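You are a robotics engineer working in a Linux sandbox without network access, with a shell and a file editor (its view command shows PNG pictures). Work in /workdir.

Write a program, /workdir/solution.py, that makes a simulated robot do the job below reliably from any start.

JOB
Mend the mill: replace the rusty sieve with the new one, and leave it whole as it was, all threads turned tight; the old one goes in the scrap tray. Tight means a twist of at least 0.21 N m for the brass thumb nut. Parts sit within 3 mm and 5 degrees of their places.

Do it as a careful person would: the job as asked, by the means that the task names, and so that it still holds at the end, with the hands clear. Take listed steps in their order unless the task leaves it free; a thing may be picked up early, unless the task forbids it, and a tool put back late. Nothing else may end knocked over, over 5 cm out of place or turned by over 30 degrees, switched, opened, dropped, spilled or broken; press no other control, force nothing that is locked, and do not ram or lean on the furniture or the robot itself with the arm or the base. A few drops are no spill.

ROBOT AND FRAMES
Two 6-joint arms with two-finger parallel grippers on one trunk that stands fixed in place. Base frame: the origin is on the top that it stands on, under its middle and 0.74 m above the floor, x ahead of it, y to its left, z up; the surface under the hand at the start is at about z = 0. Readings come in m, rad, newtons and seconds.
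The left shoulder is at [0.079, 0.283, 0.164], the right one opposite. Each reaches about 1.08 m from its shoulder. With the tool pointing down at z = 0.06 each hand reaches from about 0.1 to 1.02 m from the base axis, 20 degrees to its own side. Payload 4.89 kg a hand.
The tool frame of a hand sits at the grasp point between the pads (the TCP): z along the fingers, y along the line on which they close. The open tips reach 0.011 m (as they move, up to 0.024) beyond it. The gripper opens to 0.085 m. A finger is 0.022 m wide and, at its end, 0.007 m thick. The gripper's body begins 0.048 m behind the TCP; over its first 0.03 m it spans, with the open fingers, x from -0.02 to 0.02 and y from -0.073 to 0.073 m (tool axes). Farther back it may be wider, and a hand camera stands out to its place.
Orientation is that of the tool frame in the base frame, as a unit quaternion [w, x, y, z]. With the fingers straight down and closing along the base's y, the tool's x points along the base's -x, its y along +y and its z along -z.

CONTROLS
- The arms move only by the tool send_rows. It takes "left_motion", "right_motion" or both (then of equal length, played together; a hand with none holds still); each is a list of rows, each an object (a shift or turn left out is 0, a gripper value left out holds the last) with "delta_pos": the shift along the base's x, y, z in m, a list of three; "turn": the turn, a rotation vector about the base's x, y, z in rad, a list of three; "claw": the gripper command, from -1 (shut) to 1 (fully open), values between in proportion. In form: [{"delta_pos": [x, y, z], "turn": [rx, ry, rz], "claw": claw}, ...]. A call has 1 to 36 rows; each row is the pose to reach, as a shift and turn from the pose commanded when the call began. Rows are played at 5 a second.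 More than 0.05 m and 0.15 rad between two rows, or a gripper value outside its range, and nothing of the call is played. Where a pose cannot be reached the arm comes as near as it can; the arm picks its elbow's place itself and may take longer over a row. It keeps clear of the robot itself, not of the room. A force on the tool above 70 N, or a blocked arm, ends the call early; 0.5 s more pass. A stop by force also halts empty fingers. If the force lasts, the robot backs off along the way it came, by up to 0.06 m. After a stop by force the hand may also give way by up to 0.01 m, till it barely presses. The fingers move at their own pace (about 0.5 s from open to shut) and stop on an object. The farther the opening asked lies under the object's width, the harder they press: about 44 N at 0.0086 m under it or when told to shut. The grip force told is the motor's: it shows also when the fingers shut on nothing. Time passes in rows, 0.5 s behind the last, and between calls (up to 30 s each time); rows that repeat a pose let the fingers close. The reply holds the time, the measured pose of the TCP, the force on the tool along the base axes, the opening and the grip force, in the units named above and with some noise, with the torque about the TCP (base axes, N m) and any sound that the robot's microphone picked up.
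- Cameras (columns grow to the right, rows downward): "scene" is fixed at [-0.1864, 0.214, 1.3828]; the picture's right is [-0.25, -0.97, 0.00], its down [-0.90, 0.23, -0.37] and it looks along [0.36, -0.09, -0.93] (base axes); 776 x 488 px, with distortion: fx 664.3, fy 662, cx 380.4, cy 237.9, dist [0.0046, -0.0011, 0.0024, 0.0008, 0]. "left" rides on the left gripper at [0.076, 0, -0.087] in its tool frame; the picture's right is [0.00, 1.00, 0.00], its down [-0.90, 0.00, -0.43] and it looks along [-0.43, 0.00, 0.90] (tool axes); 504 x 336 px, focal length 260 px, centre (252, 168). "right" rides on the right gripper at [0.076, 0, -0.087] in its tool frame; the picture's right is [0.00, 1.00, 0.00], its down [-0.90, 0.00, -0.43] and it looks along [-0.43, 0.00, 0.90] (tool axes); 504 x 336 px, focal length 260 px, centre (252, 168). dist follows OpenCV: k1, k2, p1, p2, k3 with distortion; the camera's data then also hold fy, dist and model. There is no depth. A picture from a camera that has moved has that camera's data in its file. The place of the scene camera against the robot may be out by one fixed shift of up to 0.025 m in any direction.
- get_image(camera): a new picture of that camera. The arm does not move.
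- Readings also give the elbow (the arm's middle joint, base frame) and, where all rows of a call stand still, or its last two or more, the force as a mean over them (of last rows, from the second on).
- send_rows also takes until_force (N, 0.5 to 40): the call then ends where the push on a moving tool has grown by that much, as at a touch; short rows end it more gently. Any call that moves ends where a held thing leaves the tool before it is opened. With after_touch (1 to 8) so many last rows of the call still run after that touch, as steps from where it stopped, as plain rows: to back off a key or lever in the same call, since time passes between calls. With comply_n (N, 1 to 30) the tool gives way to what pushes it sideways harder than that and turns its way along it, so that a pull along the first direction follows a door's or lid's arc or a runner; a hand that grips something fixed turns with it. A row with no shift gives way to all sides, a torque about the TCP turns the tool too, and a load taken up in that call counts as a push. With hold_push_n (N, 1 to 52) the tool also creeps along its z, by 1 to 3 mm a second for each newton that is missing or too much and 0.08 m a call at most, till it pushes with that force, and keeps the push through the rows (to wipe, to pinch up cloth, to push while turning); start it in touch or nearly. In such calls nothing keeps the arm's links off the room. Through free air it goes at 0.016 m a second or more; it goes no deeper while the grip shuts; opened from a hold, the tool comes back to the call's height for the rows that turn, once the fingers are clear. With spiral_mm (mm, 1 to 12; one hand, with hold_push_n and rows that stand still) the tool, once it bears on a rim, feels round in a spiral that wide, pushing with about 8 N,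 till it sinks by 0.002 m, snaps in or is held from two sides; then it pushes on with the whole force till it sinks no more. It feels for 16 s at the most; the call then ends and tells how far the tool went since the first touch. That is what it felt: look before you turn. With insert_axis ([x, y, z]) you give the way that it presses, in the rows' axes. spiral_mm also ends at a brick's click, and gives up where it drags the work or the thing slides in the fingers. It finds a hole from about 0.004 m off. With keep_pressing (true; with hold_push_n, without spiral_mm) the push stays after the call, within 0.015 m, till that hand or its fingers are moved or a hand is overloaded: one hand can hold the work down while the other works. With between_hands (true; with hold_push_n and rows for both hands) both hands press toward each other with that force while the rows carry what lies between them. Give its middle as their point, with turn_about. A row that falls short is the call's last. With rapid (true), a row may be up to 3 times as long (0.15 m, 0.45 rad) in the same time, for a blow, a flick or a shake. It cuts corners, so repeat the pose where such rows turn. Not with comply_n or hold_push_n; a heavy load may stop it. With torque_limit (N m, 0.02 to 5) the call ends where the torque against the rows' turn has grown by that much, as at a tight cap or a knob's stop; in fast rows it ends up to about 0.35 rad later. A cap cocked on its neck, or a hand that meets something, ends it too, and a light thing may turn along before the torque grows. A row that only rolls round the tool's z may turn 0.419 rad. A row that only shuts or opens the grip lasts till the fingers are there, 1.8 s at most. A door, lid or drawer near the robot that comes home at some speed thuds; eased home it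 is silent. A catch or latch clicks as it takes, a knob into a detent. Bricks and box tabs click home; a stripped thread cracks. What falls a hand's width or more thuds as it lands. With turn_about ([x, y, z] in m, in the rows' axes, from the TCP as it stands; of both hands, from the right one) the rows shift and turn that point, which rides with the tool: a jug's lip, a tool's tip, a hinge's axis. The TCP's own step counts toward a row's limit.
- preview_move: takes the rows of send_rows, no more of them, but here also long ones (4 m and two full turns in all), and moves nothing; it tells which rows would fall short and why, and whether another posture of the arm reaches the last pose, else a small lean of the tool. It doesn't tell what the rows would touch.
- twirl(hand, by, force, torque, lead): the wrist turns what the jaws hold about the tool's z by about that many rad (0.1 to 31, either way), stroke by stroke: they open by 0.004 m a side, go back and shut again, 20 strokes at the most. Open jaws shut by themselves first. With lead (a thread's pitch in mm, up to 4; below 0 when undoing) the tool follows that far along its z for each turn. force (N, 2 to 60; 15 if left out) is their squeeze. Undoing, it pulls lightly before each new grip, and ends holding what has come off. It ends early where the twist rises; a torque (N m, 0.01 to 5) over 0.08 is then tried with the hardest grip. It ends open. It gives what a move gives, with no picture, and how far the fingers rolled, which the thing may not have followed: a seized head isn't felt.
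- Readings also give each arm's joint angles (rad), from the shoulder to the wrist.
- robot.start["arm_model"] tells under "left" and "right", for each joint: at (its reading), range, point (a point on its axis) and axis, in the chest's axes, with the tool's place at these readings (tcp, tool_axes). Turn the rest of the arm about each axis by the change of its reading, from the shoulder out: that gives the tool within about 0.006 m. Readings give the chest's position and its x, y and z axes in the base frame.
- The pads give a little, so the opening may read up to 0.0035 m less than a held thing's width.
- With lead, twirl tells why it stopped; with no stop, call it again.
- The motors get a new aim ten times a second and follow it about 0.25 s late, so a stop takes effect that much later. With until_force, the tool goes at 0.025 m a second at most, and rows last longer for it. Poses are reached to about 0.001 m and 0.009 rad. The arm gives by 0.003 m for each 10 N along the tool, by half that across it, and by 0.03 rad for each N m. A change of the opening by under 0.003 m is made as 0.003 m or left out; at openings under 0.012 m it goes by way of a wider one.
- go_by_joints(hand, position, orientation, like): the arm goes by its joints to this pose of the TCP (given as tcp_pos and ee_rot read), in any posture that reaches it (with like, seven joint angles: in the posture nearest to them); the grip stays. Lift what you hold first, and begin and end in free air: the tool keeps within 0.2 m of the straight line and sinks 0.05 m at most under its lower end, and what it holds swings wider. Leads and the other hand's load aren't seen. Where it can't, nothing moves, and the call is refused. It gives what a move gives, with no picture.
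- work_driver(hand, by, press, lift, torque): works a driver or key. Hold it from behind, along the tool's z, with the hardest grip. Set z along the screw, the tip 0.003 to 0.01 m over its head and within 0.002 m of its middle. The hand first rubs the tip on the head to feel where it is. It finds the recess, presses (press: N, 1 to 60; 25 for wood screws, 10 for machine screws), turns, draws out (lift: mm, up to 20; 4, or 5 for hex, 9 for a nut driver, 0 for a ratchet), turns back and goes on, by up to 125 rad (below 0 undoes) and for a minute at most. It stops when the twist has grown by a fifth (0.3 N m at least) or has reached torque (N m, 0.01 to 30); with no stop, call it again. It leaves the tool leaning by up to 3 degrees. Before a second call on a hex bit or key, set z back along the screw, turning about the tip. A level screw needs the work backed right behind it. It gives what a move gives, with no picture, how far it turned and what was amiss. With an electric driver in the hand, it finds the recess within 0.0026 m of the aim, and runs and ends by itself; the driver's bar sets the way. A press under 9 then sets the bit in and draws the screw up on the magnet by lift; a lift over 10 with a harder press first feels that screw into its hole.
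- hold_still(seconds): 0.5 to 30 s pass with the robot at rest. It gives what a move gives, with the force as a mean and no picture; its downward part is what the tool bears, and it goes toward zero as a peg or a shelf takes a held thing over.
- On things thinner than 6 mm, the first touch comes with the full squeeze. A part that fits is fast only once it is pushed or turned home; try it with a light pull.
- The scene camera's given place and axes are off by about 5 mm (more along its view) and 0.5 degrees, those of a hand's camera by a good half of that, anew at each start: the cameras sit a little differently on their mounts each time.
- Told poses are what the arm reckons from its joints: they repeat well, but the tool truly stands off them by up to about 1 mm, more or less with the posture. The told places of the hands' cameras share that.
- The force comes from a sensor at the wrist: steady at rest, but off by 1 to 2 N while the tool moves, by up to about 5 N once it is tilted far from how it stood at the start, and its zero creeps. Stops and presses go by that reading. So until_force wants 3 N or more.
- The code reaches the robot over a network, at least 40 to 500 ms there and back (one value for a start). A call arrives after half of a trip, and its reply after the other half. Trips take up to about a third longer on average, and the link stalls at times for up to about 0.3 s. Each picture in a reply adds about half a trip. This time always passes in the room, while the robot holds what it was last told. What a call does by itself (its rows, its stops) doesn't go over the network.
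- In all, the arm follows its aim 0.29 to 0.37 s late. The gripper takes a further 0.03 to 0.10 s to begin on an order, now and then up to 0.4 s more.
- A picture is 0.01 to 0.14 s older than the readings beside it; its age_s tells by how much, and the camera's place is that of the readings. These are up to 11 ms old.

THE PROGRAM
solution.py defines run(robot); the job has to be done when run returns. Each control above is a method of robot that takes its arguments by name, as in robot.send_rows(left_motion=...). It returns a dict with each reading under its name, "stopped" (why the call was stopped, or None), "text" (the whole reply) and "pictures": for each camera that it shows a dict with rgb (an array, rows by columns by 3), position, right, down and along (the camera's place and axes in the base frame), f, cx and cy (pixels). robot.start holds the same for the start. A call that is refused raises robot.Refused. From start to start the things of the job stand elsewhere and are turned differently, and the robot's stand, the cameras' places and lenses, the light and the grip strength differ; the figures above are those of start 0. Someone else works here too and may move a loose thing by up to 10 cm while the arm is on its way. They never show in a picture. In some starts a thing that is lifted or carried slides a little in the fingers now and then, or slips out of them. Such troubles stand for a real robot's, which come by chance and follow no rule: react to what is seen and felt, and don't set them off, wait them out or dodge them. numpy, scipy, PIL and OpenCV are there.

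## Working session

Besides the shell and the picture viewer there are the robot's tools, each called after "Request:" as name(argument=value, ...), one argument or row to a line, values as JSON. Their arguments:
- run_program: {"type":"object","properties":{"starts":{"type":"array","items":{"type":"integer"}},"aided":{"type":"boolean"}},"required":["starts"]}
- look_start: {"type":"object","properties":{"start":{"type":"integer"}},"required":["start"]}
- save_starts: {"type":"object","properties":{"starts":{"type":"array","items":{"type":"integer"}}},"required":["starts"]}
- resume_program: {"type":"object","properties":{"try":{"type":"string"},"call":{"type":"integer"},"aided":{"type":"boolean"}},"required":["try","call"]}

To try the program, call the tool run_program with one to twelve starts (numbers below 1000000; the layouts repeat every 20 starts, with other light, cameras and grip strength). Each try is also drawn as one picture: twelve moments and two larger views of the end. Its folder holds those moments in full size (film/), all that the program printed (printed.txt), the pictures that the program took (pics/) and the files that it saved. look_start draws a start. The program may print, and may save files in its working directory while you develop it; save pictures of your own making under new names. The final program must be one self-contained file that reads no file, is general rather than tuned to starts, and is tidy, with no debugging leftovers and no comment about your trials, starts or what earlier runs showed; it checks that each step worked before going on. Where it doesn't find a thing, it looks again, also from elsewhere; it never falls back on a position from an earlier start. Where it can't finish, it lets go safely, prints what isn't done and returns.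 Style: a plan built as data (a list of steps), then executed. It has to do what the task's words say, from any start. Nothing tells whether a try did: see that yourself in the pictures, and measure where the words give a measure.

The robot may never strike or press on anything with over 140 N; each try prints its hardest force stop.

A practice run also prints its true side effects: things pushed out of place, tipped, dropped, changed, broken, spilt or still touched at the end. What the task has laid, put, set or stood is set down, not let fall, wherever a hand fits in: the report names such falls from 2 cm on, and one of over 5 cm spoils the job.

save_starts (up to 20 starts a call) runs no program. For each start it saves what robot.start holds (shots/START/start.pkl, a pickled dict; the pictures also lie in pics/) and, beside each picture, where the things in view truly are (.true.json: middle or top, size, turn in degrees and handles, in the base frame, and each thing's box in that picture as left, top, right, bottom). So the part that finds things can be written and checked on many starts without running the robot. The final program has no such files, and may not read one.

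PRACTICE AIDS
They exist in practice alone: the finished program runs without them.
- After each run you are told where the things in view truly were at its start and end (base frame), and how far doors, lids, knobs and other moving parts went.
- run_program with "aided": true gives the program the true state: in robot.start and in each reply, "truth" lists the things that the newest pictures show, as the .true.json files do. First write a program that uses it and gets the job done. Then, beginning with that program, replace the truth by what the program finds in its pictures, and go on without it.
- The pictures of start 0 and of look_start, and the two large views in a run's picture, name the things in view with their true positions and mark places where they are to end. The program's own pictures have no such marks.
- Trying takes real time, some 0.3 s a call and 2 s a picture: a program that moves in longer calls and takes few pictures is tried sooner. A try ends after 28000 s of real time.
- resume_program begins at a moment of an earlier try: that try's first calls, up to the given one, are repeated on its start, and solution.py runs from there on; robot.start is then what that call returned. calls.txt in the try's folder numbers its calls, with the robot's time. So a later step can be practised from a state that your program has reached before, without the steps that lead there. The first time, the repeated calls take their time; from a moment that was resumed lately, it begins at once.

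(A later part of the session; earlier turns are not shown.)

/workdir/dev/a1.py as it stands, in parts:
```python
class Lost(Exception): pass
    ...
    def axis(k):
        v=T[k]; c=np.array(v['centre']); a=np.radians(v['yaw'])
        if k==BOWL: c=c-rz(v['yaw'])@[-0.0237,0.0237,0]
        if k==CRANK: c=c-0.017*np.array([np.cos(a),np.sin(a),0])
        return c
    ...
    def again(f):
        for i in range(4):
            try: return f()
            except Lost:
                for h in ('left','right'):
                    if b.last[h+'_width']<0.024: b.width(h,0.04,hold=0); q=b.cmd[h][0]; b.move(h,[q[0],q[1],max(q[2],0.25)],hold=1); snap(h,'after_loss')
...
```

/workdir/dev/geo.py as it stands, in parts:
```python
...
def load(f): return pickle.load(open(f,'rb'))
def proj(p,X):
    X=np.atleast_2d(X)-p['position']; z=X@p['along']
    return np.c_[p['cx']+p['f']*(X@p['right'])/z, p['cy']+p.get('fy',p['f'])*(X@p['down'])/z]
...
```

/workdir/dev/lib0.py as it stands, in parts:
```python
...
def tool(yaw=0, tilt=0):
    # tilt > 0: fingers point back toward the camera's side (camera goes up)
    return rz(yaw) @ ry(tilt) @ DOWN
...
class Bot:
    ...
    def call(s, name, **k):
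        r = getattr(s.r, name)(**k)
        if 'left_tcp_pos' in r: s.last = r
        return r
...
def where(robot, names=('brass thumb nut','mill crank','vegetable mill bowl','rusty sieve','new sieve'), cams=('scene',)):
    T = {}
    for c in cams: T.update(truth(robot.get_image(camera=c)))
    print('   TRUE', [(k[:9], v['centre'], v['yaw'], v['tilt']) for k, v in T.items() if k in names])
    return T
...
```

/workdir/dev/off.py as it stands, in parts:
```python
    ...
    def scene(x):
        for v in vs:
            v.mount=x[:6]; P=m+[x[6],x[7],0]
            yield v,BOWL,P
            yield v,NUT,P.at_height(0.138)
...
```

```bash
cd /workdir; cp -r src src_old
cat > src/10_geometry.py <<'EOF'
"""Mend the vegetable mill: swap its rusty sieve for the new one and build it up again.

The parts are found by matching their outlines in the pictures of the hand cameras. Grips and
paths are chosen against a point model of the work place, so a part that was moved or has slipped
out of the fingers is looked for, set upright where need be, and taken again. PLAN, at the end,
lists the steps. Lengths are in metres; yaw, lean, tilt and bearings are in degrees.
"""
from dataclasses import dataclass, field
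from functools import cached_property, lru_cache
from itertools import product

import cv2
import numpy as np
from scipy.ndimage import map_coordinates
from scipy.optimize import least_squares
from scipy.spatial import cKDTree
from scipy.spatial.transform import Rotation

# ---------------------------------------------------------------- geometry

X, Y, UP = np.eye(3)
DOWNWARD = np.diag([-1.0, 1.0, -1.0])


def unit(v):
    return v / np.maximum(np.linalg.norm(v, axis=-1, keepdims=True), 1e-12)


def rotation(vector):
    return Rotation.from_rotvec(vector).as_matrix()


def rotation_vector(matrix):
    return Rotation.from_matrix(matrix).as_rotvec()


def turn(axis, degrees):
    return rotation(np.multiply.outer(np.radians(degrees), axis))


def bearing(v):
    return np.degrees(np.arctan2(v[1], v[0]))


def wrap(degrees):
    return (degrees + 180) % 360 - 180


def level_distance(a, b):
    return np.linalg.norm((a - b)[..., :2], axis=-1)


def polar(radius, degrees, z=0.0):
    a = np.radians(degrees)
    return np.stack(np.broadcast_arrays(radius * np.cos(a), radius * np.sin(a), z), -1)


def lattice(half, step):
    """Points of a regular grid about the origin, with the given half extent along each axis."""
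    ticks = [np.arange(-round(h / step), round(h / step) + 1) * step for h in half]
    return np.stack(np.meshgrid(*ticks, indexing='ij'), -1).reshape(-1, len(half))


class Pose:
    """A rigid placement, or a stack of them: pose @ pose chains two, pose(points) carries points along."""

    def __init__(self, p=(0, 0, 0), r=np.eye(3)):
        self.p = np.array(p, float)
        self.r = np.array(np.broadcast_to(r, self.p.shape + (3,)), float)

    @staticmethod
    def stack(poses):
        return Pose([pose.p for pose in poses], [pose.r for pose in poses])

    def __getitem__(self, index):
        return Pose(self.p[index], self.r[index])

    def __call__(self, points):
        return np.asarray(points) @ self.r.swapaxes(-1, -2) + (self.p if self.p.ndim == 1 else self.p[:, None])

    def __matmul__(self, other):
        return Pose(self.p + self.r @ other.p, self.r @ other.r)

    def __add__(self, shift):
        return Pose(self.p + shift, self.r)

    @property
    def inverse(self):
        return Pose(-np.einsum('...i,...ij->...j', self.p, self.r), self.r.swapaxes(-1, -2))

    @property
    def z(self):
        return self.p[..., 2]

    @property
    def yaw(self):
        return bearing(self.r[:, 0])

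    @property
    def tilt(self):
        return np.degrees(np.arccos(np.clip(self.r[2, 2], -1, 1)))

    def at_height(self, z):
        return Pose([*self.p[:2], z], self.r)

    def backed(self, distance):
        return self + self.r[:, 2] * -distance

    def nudged(self, change, pivot=np.zeros(3)):
        """Shifted by change[:3] and turned by change[3:], in the outer axes, about its own point pivot."""
        r = rotation(change[..., 3:]) @ self.r
        return Pose(self.p + change[..., :3] + np.einsum('...ij,...j->...i', self.r - r, pivot), r)


def upright(p, yaw=0.0):
    return Pose(p, turn(UP, yaw))


def pointing_down(yaw=0.0, lean=0.0):
    """Tool axes with the fingers down. The hand leans toward the bearing yaw, away from its camera."""
    return turn(UP, yaw) @ turn(Y, lean) @ DOWNWARD

EOF
cat > src/20_parts.py <<'EOF'
# ---------------------------------------------------------------- the things of the job

BOARD_Z, TRAY_FLOOR_Z = 0.012, 0.016
RIM_RADIUS, RIM_Z = 0.1017, 0.116
BOWL_WALL = [0.044, 0.060, RIM_Z], [0.058, 0.058, 0.0995]    # heights, radii
POST_TOP = 0.158
HANDLE_Z = 0.107
THREAD_LENGTH, PITCH = 0.008, 0.00125
SIDES = unit(lattice((1, 1, 1), 0.25)[np.abs(lattice((1, 1, 1), 0.25)).max(1) == 1])


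def ring(radius, z):
    """Points and tangents of a level circle."""
    degrees = np.linspace(0, 360, int(np.clip(radius * 2500, 16, 120)), endpoint=False)
    return polar(radius, degrees, z), polar(1, degrees + 90)


def stroke(corners, step=0.003):
    """Points and tangents of a polyline."""
    points, tangents = [], []
    for a, b in zip(np.array(corners[:-1]), np.array(corners[1:])):
        count = max(1, round(np.linalg.norm(b - a) / step))
        points.append(a + np.outer((np.arange(count) + 0.5) / count, b - a))
        tangents.append(np.tile(unit(b - a), (count, 1)))
    return np.vstack(points), np.vstack(tangents)


def square(half, z, corner=0.0):
    """Points and tangents of a level square, without the ends of its sides."""
    points, tangents = stroke([(half, corner - half, z), (half, half - corner, z)], 0.005)
    quarters = Pose(np.zeros((4, 3)), turn(UP, np.arange(4) * 90))
    return quarters(points).reshape(-1, 3), quarters(tangents).reshape(-1, 3)


def lathe(*profile, step=0.006):
    """Points on the round surface that has this profile of (radius, z) corners."""
    corners = [(radius, 0, z) for radius, z in profile]
    return np.vstack([polar(radius, np.linspace(0, 360, 4 + int(2 * np.pi * radius / step), endpoint=False), z)
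                      for radius, _, z in [*corners, *stroke(corners, step)[0]]])


@dataclass(eq=False)
class Grip:
    """A way to hold a part: the tool's pose in the part's frame, and what the jaws then span."""
    tool: Pose
    thickness: float
    cost: float

    @property
    def opening(self):
        return self.thickness + 0.018

    @property
    def squeeze(self):
        return max(self.thickness - 0.009, 0.0)


def grips_across(height, thickness, yaws, leans, touches):
    """Grips across a round section. Leans, and touches (x and z of the section on the pads), come best first."""
    return [Grip(Pose((0, 0, height), pointing_down(yaw, lean)) @ Pose((-x, 0, -z)), thickness,
                 0.3 * (lean != leans[0]) + 0.1 * (lean < 0) + 0.2 * rank)
            for yaw, lean, (rank, (x, z)) in product(yaws, leans, enumerate(touches))]


@dataclass(eq=False)
class Shape:
    """A thing in its own frame: z up its axis, the origin under its middle."""
    name: str
    colour: str
    patch: np.ndarray                             # points that show the colour
    body: np.ndarray                              # points on its surface
    edges: list                                   # (points, tangents) of its sharp edges
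    rounds: list = field(default_factory=list)    # cylinders on the axis: (radius, bottom, top)
    balls: list = field(default_factory=list)     # (centre, radius)
    grips: list = field(default_factory=list)
    seat: float = 0.0                             # its height in the mill
    rest_tilts: tuple = (0,)                      # tilts at which it may be put down, best first
    yaw_shows: bool = False

    @cached_property
    def middle(self):
        return (self.body.min(0) + self.body.max(0)) / 2

    @cached_property
    def sketches(self):
        """Its outline from each of SIDES, thinned to one length."""
        outlines = [np.array(self.outline(self.middle + 0.2 * side)) for side in SIDES]
        return np.array([lines[:, np.linspace(0, lines.shape[1] - 1, 90).astype(int)] for lines in outlines])

    def outline(self, eye):
        """Points and tangents of the edges and silhouettes that can be seen from eye."""
        pieces = list(self.edges)
        for radius, bottom, top in self.rounds:
            if (top - bottom) * np.hypot(*eye[:2]) > 0.003 * np.linalg.norm(eye):
                spread = np.degrees(np.arccos(min(1.0, radius / np.hypot(*eye[:2]))))
                for side in (bearing(eye) - spread, bearing(eye) + spread):
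                    pieces.append(stroke([polar(radius, side, bottom), polar(radius, side, top)]))
        for centre, radius in self.balls:
            sight = unit(eye - centre)
            across = unit(np.cross(sight, X if abs(sight[0]) < 0.9 else Y))
            axes = np.array([across, np.cross(sight, across), sight])
            points, tangents = ring(radius, 0.0)
            pieces.append((centre + points @ axes, tangents @ axes))
        points, tangents = (np.vstack(column) for column in zip(*pieces))
        seen = ~self.hides(points, eye)
        return points[seen], tangents[seen]

    def hides(self, points, eye, slack=0.0004):
        ray = eye - points
        hidden = np.zeros(len(points), bool)
        rise = np.where(np.abs(ray[:, 2]) < 1e-9, 1e-9, ray[:, 2])
        nearest = -np.sum(points[:, :2] * ray[:, :2], 1) / np.maximum(np.sum(ray[:, :2] ** 2, 1), 1e-12)
        for radius, bottom, top in self.rounds:
            ends = np.sort([(bottom + slack - points[:, 2]) / rise, (top - slack - points[:, 2]) / rise], 0)
            first, last = np.maximum(ends[0], 0), np.minimum(ends[1], 1)
            passing = points + ray * np.minimum(np.maximum(nearest, first), last)[:, None]
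            hidden |= (first < last) & (np.hypot(passing[:, 0], passing[:, 1]) < radius - slack)
        for centre, radius in self.balls:
            along = np.maximum(np.sum((centre - points) * unit(ray), 1), 0)
            hidden |= np.linalg.norm(points + unit(ray) * along[:, None] - centre, axis=1) < radius - slack
        return hidden


ALL_ROUND = np.arange(0, 360, 30)


def sieve_shape(name, colour):
    return Shape(name, colour,
                 patch=np.vstack([polar(radius, ALL_ROUND, 0.002) for radius in (0.025, 0.042)]),
                 body=lathe((0.054, 0.0), (0.054, 0.002), (0.010, 0.002), (0.010, 0.024)),
                 edges=[ring(0.054, 0.002), ring(0.010, 0.024), ring(0.010, 0.002), ring(0.0045, 0.024)],
                 rounds=[(0.054, 0.0, 0.002), (0.010, 0.002, 0.024)],
                 grips=grips_across(0.0167, 0.020, ALL_ROUND, (30, 0, 15, 45, 60, -15, -30, -45, -60),
                                    [(0, 0.0154), (0, 0.019)]),
                 seat=0.048)


OLD_SIEVE = sieve_shape('rusty sieve', 'rust')
NEW_SIEVE = sieve_shape('new sieve', 'white')

NUT = Shape('thumb nut', 'brass',
            patch=polar(0.010, ALL_ROUND, 0.012),
            body=lathe((0.008, 0.0), (0.008, 0.007), (0.0158, 0.007), (0.0158, 0.017), (0.005, 0.017)),
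            edges=[ring(0.0146, 0.0167), ring(0.0155, 0.007), ring(0.0043, 0.017), ring(0.0043, 0.0),
                   ring(0.008, 0.0), ring(0.008, 0.007)],
            rounds=[(0.0146, 0.015, 0.0167), (0.0155, 0.007, 0.0155), (0.008, 0.0, 0.007)],
            grips=grips_across(0.012, 0.032, ALL_ROUND, (0, *range(-165, 181, 15)),
                               [(0, 0.016), (0, 0.020), (0.007, 0.020), (-0.007, 0.020)]),
            seat=0.138, rest_tilts=(0, 47, 90))

BLADE_DEGREES = np.linspace(-102, 170, 55)
BLADE = polar(0.0493, BLADE_DEGREES, np.interp(BLADE_DEGREES, [75, 110, 140, 170], [0.001, 0.004, 0.0115, 0.023]))
LEVER = [stroke([(0.010, y, 0.078), (0.062, y, 0.078)]) for y in (-0.007, 0.007)]
KNOB = np.array([0.07, 0.0, 0.110])
CRANK = Shape('crank', 'red',
              patch=KNOB - np.outer(np.linspace(-0.004, 0.022, 6), UP),
              body=np.vstack([lathe((0.0125, 0.0), (0.0125, 0.019), (0.010, 0.019), (0.010, 0.0845)),
                              lathe((0.008, 0.076), (0.0115, 0.112), (0.005, 0.120)) + KNOB * X,
                              *(BLADE * [share, share, 1] for share in (0.5, 0.75, 1)),
                              *(points for points, _ in LEVER)]),
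              edges=[ring(0.010, 0.0845), ring(0.0045, 0.0845), *LEVER,
                     stroke([BLADE[0] * [0.3, 0.3, 1], *BLADE, BLADE[-1] * [0.3, 0.3, 1]], 0.004)],
              rounds=[(0.0125, 0.0, 0.019), (0.010, 0.019, 0.0845)],
              balls=[(KNOB, 0.0115)],
              grips=(grips_across(0.0686, 0.020, (0, 180), (0,), [(0, 0.0154)])
                     + grips_across(0.050, 0.020, ALL_ROUND, (0, 30, 45, 60, -30, -45, -60), [(0, 0.012)])),
              seat=0.054, yaw_shows=True)

# The mill's x points along its handle. Its body takes in the cone that its legs span.
MILL = Shape('mill', 'white',
             patch=polar(0.085, ALL_ROUND, 0.096),
             body=np.vstack([lathe((0.100, BOARD_Z), (0.060, 0.060), (RIM_RADIUS, RIM_Z)),
                             lathe((0.058, 0.044), (0.004, 0.044), (0.004, POST_TOP)),
                             Pose(HANDLE_Z * UP, turn(Y, 90))(lathe((0.0125, 0.105), (0.0125, 0.205)))]),
             edges=[ring(RIM_RADIUS, RIM_Z), ring(RIM_RADIUS - 0.0042, RIM_Z), ring(0.003, POST_TOP)])

TRAY = Shape('scrap tray', 'blue',
             patch=lattice((0.06, 0.06, 0), 0.03),
             body=np.vstack([square(0.080, z)[0] for z in (0.0, 0.007, 0.014)]),
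             edges=[square(0.080, 0.012, 0.015)], yaw_shows=True)

EOF
cat > src/30_vision.py <<'EOF'
# ---------------------------------------------------------------- seeing


def ramp(value, low, high):
    return np.clip((value - low) / (high - low), 0, 1)


# How much a pixel has a colour, from the logarithms of red over green and of green over blue.
COLOURS = {
    'brass': lambda rg, gb: ramp(gb - 0.6 * rg, 0.32, 0.46),
    'rust': lambda rg, gb: ramp(rg - 0.4 * gb, 0.16, 0.26) * ramp(rg - gb, 0.55, 0.40),
    'red': lambda rg, gb: ramp(rg - gb, 0.35, 0.60),
    'white': lambda rg, gb: ramp(np.hypot(rg, gb), 0.26, 0.14),
    'blue': lambda rg, gb: ramp(gb, -0.10, -0.25),
}


def finger_boxes(width):
    """The fingers and their links as boxes (low corner, high corner) in the tool frame."""
    inner = width / 2
    tip = np.interp(width, [0.02, 0.04, 0.06, 0.085], [0.0235, 0.022, 0.0185, 0.0105])
    elbow = np.interp(width, [0.02, 0.04, 0.085], [0.066, 0.069, 0.074])
    boxes = np.array([((-0.011, inner, tip - 0.012), (0.011, inner + 0.008, tip)),
                      ((-0.011, inner, tip - 0.038), (0.011, inner + 0.013, tip - 0.006)),
                      ((-0.014, inner, tip - 0.052), (0.014, inner + 0.029, tip - 0.036)),
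                      ((-0.018, inner / 2, tip - 0.072), (0.018, (inner + 0.031 + elbow) / 2, tip - 0.052)),
                      ((-0.018, inner / 2, tip - 0.104), (0.018, elbow, tip - 0.072))])
    return np.vstack([boxes, np.sort(boxes * [1, -1, 1], axis=1)])


def corners_of(box):
    return np.array(list(product(*box.T)))


def told_camera(picture):
    return Pose(picture['position'], np.column_stack([picture[axis] for axis in ('right', 'down', 'along')]))


class View:
    """A picture of a hand camera, with its edges and its colours. mount corrects the camera's told place."""

    def __init__(self, picture, tool, width, mount, mill=None):
        self.told = told_camera(picture)
        self.camera = self.told @ Pose().nudged(mount)
        self.focal, self.centre = picture['f'], np.array([picture['cx'], picture['cy']])
        self.mill = mill
        tone = np.log(cv2.GaussianBlur(picture['rgb'].astype(np.float32), (0, 0), 0.7) + 20)
        red, green, blue = np.moveaxis(tone, -1, 0)
        self.colour = {name: rule(red - green, green - blue) for name, rule in COLOURS.items()}
        bands = np.dstack([(red + green + blue) / 3, red - green, green - blue])
        dx, dy = (cv2.Scharr(bands, -1, *order, scale=1 / 32) for order in ((1, 0), (0, 1)))
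        xx, xy, yy = self.tensor = (dx * dx).sum(2), (dx * dy).sum(2), (dy * dy).sum(2)
        self.grain = np.dstack([xx - yy, 2 * xy]) / (xx + yy + 0.025 ** 2)[..., None]
        self.clear = np.pad(np.ones(np.subtract(red.shape, 6), np.uint8), 3)
        for box in finger_boxes(width):
            self.mask(tool(corners_of(box)))

    def mask(self, points):
        """Leave out what the body with these points hides."""
        if self.camera.inverse(points)[:, 2].min() > 0.005:
            hull = cv2.convexHull(self.project(points).astype(np.int32))
            cv2.fillConvexPoly(self.clear, hull, 0)
            cv2.polylines(self.clear, [hull], True, 0, 5)

    def project(self, points):
        local = self.camera.inverse(points)
        return self.centre + self.focal * local[..., :2] / np.maximum(local[..., 2:], 0.005)

    def read(self, image, pixels):
        height, width = self.clear.shape
        columns, rows = np.moveaxis(np.rint(pixels).astype(int), -1, 0)
        return image[np.clip(rows, 0, height - 1), np.clip(columns, 0, width - 1)]

    def sees(self, points):
        """Whether points are in the picture, neither masked nor hidden by the wall of the bowl."""
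        seen = self.read(self.clear, self.project(points)) > 0
        if self.mill is None or self.camera.z < RIM_Z + 0.02:
            return seen
        height = points[..., 2]
        share = (RIM_Z - height) / np.maximum(self.camera.z - height, 1e-6)
        through_mouth = level_distance(points + (self.camera.p - points) * share[..., None], self.mill.p) < RIM_RADIUS
        inside = level_distance(points, self.mill.p) < np.interp(height, *BOWL_WALL, left=0)
        return seen & ((height > RIM_Z - 0.002) | (through_mouth == inside))

    def tint(self, colour, points):
        """How much of the colour the points show, and whether they are seen."""
        seen = self.sees(points)
        return self.read(self.colour[colour], self.project(points)) * seen, seen

    def normals(self, points, tangents):
        along = unit(self.project(points + 1e-4 * tangents) - self.project(points))
        return np.stack([-along[..., 1], along[..., 0]], -1)

    def outline(self, shape, pose):
        points, tangents = shape.outline(pose.inverse(self.camera.p))
        return pose(points), tangents @ pose.r.T

    def evidence(self, shape, poses, blur):
        """For each of the poses: edge agreement, share of the outline in sight, and the same two for its colour."""
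        eyes = np.einsum('ni,nij->nj', self.camera.p - poses.p, poses.r) - shape.middle
        points, tangents = shape.sketches[(eyes @ SIDES.T).argmax(1)].swapaxes(0, 1)
        points, tangents = poses(points), tangents @ poses.r.swapaxes(1, 2)
        nx, ny = np.moveaxis(self.normals(points, tangents), -1, 0)
        seen = self.sees(points)
        grain = self.read(cv2.GaussianBlur(self.grain, (0, 0), blur), self.project(points))
        edges = (grain[..., 0] * (nx * nx - ny * ny) + grain[..., 1] * 2 * nx * ny) * seen
        return [values.mean(1) for values in (edges, seen, *self.tint(shape.colour, poses(shape.patch)))]

    def nearest_edges(self, pixels, normals, reach):
        """Along each normal: the distance to the best edge within reach, and how sure that edge is."""
        steps = np.arange(-reach - 0.5, reach + 0.6, 0.5)
        probes = pixels[:, None] + steps[:, None] * normals[:, None]
        xx, xy, yy = (map_coordinates(part, [probes[..., 1], probes[..., 0]], order=1) for part in self.tensor)
        nx, ny = normals[:, :1], normals[:, 1:]
        across = np.maximum(xx * nx * nx + 2 * xy * nx * ny + yy * ny * ny, 0)
        slope, aligned = np.sqrt(across), ramp(across / (xx + yy + 0.012 ** 2), 0.5, 0.9)
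        before, here, after = slope[:, :-2], slope[:, 1:-1], slope[:, 2:]
        merit = np.sqrt(here) * aligned[:, 1:-1] * ((here > before) & (here >= after))
        merit = merit * np.exp(-0.5 * (steps[1:-1] / reach) ** 2)
        pick = np.arange(len(pixels)), merit.argmax(1)
        bend = np.maximum(2 * here[pick] - before[pick] - after[pick], 1e-6)
        distance = steps[1:-1][pick[1]] + 0.25 * np.clip((after[pick] - before[pick]) / bend, -1, 1)
        return distance, aligned[:, 1:-1][pick] * (merit[pick] > 0)


def snap(scene, doubt, reaches=(4, 3, 2, 2)):
    """Fit numbers, each with its doubt, so that outlines fall on edges. scene(numbers) yields (view, shape, pose)."""
    doubt = np.array(doubt, float)
    scaled = np.zeros(len(doubt))
    for reach in reaches:
        matches = []
        for view, shape, pose in scene(scaled * doubt):
            points, tangents = view.outline(shape, pose)
            pixels, normals = view.project(points), view.normals(points, tangents)
            distance, sure = view.nearest_edges(pixels, normals, reach)
            matches.append((pose.inverse(points), pixels + distance[:, None] * normals, normals,
                            np.sqrt(sure) * view.sees(points)))

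        def misfit(numbers):
            gaps = np.concatenate([weight * np.sum((view.project(pose(own)) - goal) * normals, 1)
                                   for (view, _, pose), (own, goal, normals, weight)
                                   in zip(scene(numbers * doubt), matches)])
            soft = reach / 3
            return np.r_[np.sign(gaps) * soft * np.sqrt(np.log1p((gaps / soft) ** 2)), 1.5 * numbers]

        scaled = least_squares(misfit, scaled, method='lm', max_nfev=12 * (len(doubt) + 1)).x
    return scaled * doubt


def merits(shape, views, poses, blur=0.3):
    """How well the pictures bear out the shape at each of the poses, by its edges and by its colour."""
    edges, seen, tint, shown = np.hstack([sum(np.array(view.evidence(shape, poses[first:first + 2000], blur))
                                              for view in views) for first in range(0, len(poses.p), 2000)])
    least = 0.5 * len(views)
    return edges / np.maximum(seen, least) + 0.25 / max(blur, 1) * tint / np.maximum(shown, least)


@dataclass
class Match:
    pose: Pose
    merit: float


def refine(shape, views, poses, doubt):
    """The best fit from poses that are nearly right. doubt holds that in the three shifts and three turns."""
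    free = np.flatnonzero(doubt)
    fits = []
    for pose in poses:
        def moved(numbers):
            return pose.nudged(np.eye(6)[:, free] @ numbers, shape.middle * UP)

        fits.append(moved(snap(lambda numbers: [(view, shape, moved(numbers)) for view in views],
                               np.array(doubt)[free])))
    merit = merits(shape, views, Pose.stack(fits))
    return Match(fits[merit.argmax()], merit.max())


def search(shape, views, pose, half, yaws=(0,), height_doubt=0.0):
    """The best match of the shape when it is shifted within half of the pose and turned about the vertical."""
    distance = min(np.linalg.norm(view.camera.p - pose.p) for view in views)
    shifts = lattice(half, max(0.0015, 2.5 * distance / views[0].focal))
    poses = Pose(np.tile(pose.p + shifts, (len(yaws), 1)), np.repeat(turn(UP, yaws) @ pose.r, len(shifts), 0))
    best = np.argsort(-merits(shape, views, poses, blur=1.0))[:3]
    return refine(shape, views, poses[best], [0.003, 0.003, height_doubt, 0, 0, 0.05 * shape.yaw_shows])


def coloured_cells(shape, views, centre, half, step):
    """Cells about centre, and how much of the shape's colour the pictures agree on for each."""
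    cells = centre + lattice(half, step)
    tint, seen = sum(np.array(view.tint(shape.colour, cells), float) for view in views)
    return cells, tint / np.maximum(seen, min(2, len(views)))


def hunt(shape, views, centre, half, chance):
    """The best match of the shape in any attitude: random poses on its colour, the best of which are improved."""
    cells, votes = coloured_cells(shape, views, centre, half, 0.004)
    odds = votes ** 6 + 1e-9
    count = 24000
    turns = Rotation.random(count, chance).as_matrix()
    turns[::4] = turn(UP, chance.uniform(0, 360, count // 4))
    anchors = np.einsum('nij,nj->ni', turns, chance.choice(shape.patch, count))
    poses = Pose(chance.choice(cells, count, p=odds / odds.sum()) - anchors, turns)
    size = np.ptp(shape.body, axis=0).max()
    for keep, blur, stride in ((240, 3.0, 0.006), (160, 3.0, 0.005), (80, 2.0, 0.004), (40, 2.0, 0.003),
                               (20, 1.0, 0.002), (10, 1.0, 0.001)):
        poses = poses[np.argsort(-plausibility(shape, views, poses, blur))[:keep]]
        brood = poses[np.repeat(np.arange(keep), 30)]
        change = chance.normal(size=(keep * 30, 6)) * stride * np.repeat([0.5, 2 / size], 3)
        change[::30] = 0
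        brood = brood.nudged(change, chance.choice(shape.body, keep * 30))
        poses = brood[np.arange(keep) * 30 + plausibility(shape, views, brood, blur).reshape(keep, 30).argmax(1)]
    return refine(shape, views, poses, [0.003] * 3 + [0.1, 0.1, 0.1])


def plausibility(shape, views, poses, blur):
    """The merits of the poses, less for those that reach into the table."""
    lowest = (poses.r[:, 2] @ shape.body[::5].T).min(1) + poses.z
    return merits(shape, views, poses, blur) - 10 * np.maximum(-lowest, 0)

EOF
cat > src/40_arm.py <<'EOF'
# ---------------------------------------------------------------- the arms

SAFE_Z = 0.215      # with the TCP this high, the hand is clear of all things of the job
STANDOFF = 0.04     # the last stretch to a grip runs along the fingers

# The palm, the body of the gripper, its plug, its camera and the wrist, as boxes in the tool frame.
HAND_BOXES = np.array([((-0.020, -0.038, -0.078), (0.020, 0.038, -0.048)),
                       ((-0.030, -0.038, -0.100), (0.030, 0.038, -0.078)),
                       ((-0.038, -0.038, -0.200), (0.038, 0.038, -0.100)),
                       ((-0.055, -0.018, -0.122), (-0.030, 0.018, -0.085)),
                       ((0.030, -0.015, -0.135), (0.098, 0.015, -0.084)),
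                       ((-0.060, -0.060, -0.320), (0.060, 0.060, -0.200))])


def hand_gap(tools, width, cloud, floor=-np.inf):
    """The least distance that the hand, at any of the tool poses, keeps from the cloud and the floor."""
    boxes = np.vstack([finger_boxes(width), HAND_BOXES])
    local = tools.inverse(cloud).reshape(-1, 3)
    local = local[np.abs(local[:, :2]).max(1) < 0.13]
    gaps = [np.linalg.norm(np.maximum(np.maximum(low - local, local - high), 0), axis=1).min(initial=0.03)
            for low, high in boxes]
    return min(*gaps, tools(np.vstack([corners_of(box) for box in boxes]))[..., 2].min() - floor)


class Trouble(Exception):
    """Something did not go as it should. The step may be tried again."""


class Dropped(Trouble):
    """The part has left the fingers."""


@dataclass
class Load:
    shape: Shape
    grip: Grip
    pose: Pose      # in the tool frame


class Arm:
    """One arm: its last readings, the pose that it was told to take, and its moves."""

    def __init__(self, robot, side):
        self.robot, self.side, self.sign = robot, side, 1 if side == 'left' else -1
        self.note(robot.start)
        self.aim = self.pose
        self.eye = self.pose.inverse @ told_camera(robot.start['pictures'][side])
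        self.mount = np.zeros(6)
        self.load = None
        self.middle_yaw = -30 * self.sign
        self.home = Pose((0.42, 0.42 * self.sign, 0.36), DOWNWARD)

    def note(self, reply):
        w, *vector = reply[f'{self.side}_ee_rot']
        self.pose = Pose(reply[f'{self.side}_tcp_pos'], Rotation.from_quat([*vector, w]).as_matrix())
        self.width = reply[f'{self.side}_width']
        self.force = np.array(reply[f'{self.side}_contact_force'])
        self.wrist = -self.sign * reply[f'{self.side}_joint angles'][6]

    def yaw_of(self, pose):
        """The hand's turn about the vertical, counted the way round that the wrist can go."""
        r = pose.r @ DOWNWARD
        return self.middle_yaw + wrap(bearing((r[0, 0] + r[1, 1], r[1, 0] - r[0, 1])) - self.middle_yaw)

    def strain(self, pose):
        """How awkward a tool pose is for this arm."""
        lean, twist = 180 - pose.tilt, abs(self.yaw_of(pose) - self.middle_yaw)
        if lean > 70 or twist > 150:
            return np.inf
        return (max(lean - 30, 0) / 30) ** 2 + 0.3 * (twist / 150) ** 2 - 2 * self.sign * pose.p[1]

    def route(self, start, goal, step, sweep=8):
        """Poses that lead from start to goal, at most step and sweep degrees apart."""
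        yaws = np.array([self.yaw_of(start), self.yaw_of(goal)])
        leans = rotation_vector(turn(UP, -yaws) @ np.array([start.r, goal.r]) @ DOWNWARD)
        angle = np.ptp(yaws) + np.degrees(np.linalg.norm(leans[1] - leans[0]))
        count = int(np.ceil(max(np.linalg.norm(goal.p - start.p) / step, angle / sweep, 1)))
        shares = np.linspace([1, 0], [0, 1], count + 1)[1:]
        return list(Pose(shares @ [start.p, goal.p], turn(UP, shares @ yaws) @ rotation(shares @ leans) @ DOWNWARD))

    def rows(self, poses):
        rows, last = [], np.zeros(3)
        for pose in poses:
            short = rotation_vector(pose.r @ self.aim.r.T)
            last = min(short, short - 2 * np.pi * unit(short), key=lambda vector: np.linalg.norm(vector - last))
            rows.append({'delta_pos': (pose.p - self.aim.p).tolist(), 'turn': last.tolist()})
        return rows

    def reaches(self, waypoints):
        legs = zip([self.aim, *waypoints], waypoints)
        rows = self.rows([pose for start, goal in legs for pose in self.route(start, goal, 0.3, 45)])
        try:
            return 'every row is in reach' in self.robot.preview_move(**{f'{self.side}_motion': rows})['text']
        except self.robot.Refused:
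            return False

    def send(self, poses, width=None, **options):
        """Play the poses as one call. Tells whether the last one was reached."""
        claw = {} if width is None else {'claw': float(np.clip(2 * width / 0.085 - 1, -1, 1))}
        reply = self.robot.send_rows(**{f'{self.side}_motion': [row | claw for row in self.rows(poses)]}, **options)
        self.note(reply)
        miss = self.pose.inverse @ poses[-1]
        arrived = not (reply['stopped'] or 'hold_push_n' in options or np.linalg.norm(miss.p) > 0.008
                       or np.linalg.norm(rotation_vector(miss.r)) > 0.1)
        self.aim = poses[-1] if arrived else self.pose
        if self.load and ('left the tool' in (reply['stopped'] or '') or not self.grips(self.load.grip)):
            raise Dropped(f'the {self.load.shape.name} slipped out of the fingers')
        return arrived

    def grips(self, grip):
        return grip.thickness - 0.0055 < self.width < grip.thickness + 0.005

    def move(self, goal, step=0.04, width=None, **options):
        """Go straight to the goal. Tells whether it was reached."""
        poses = self.route(self.aim, goal, step) + [goal]
        return all(self.send(poses[first:first + 36], width, **options) for first in range(0, len(poses), 36))

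    def go(self, goal, step=0.04, width=None, **options):
        if not self.move(goal, step, width, **options):
            raise Trouble(f'the {self.side} hand was held up on its way')

    def rise(self):
        if self.aim.z < SAFE_Z - 0.002:
            self.move(self.aim.at_height(SAFE_Z), 0.03)

    def travel(self, goal, width=None):
        """Up to the safe height, across, and warily down to the goal."""
        self.rise()
        self.go(goal.at_height(max(goal.z, SAFE_Z)), width=width)
        if goal.z < SAFE_Z:
            self.go(goal, 0.01, until_force=6)

    def park(self):
        if np.linalg.norm(self.aim.p - self.home.p) > 0.02:
            self.travel(self.home)

    def trim(self, goal):
        """Make a short free move and take out what the arm misses it by."""
        self.go(goal, 0.01)
        if level_distance(self.pose.p, goal.p) > 0.0003:
            self.aim = Pose(self.pose.p, goal.r)
            self.go(goal, 0.01)

    def jaws(self, width):
        self.send([self.aim], width)

    def roll(self, angle, pace=0.4, advance=0.0, **options):
        """Turn about the fingers' axis by angle (rad, clockwise from above) while advancing along it."""
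        shares = np.linspace(0, 1, 2 + int(abs(angle) / pace))[1:]
        return self.send([self.aim @ Pose(advance * share * UP, rotation(angle * share * UP)) for share in shares],
                         **options)

    def looking_at(self, point, distance, yaw, lean):
        """The tool pose that shows the point in the middle of the camera's picture."""
        axes = pointing_down(self.middle_yaw - self.sign * yaw, lean)
        return Pose(point - axes @ self.eye(distance * UP), axes)

EOF
```

```text
(no output)
```

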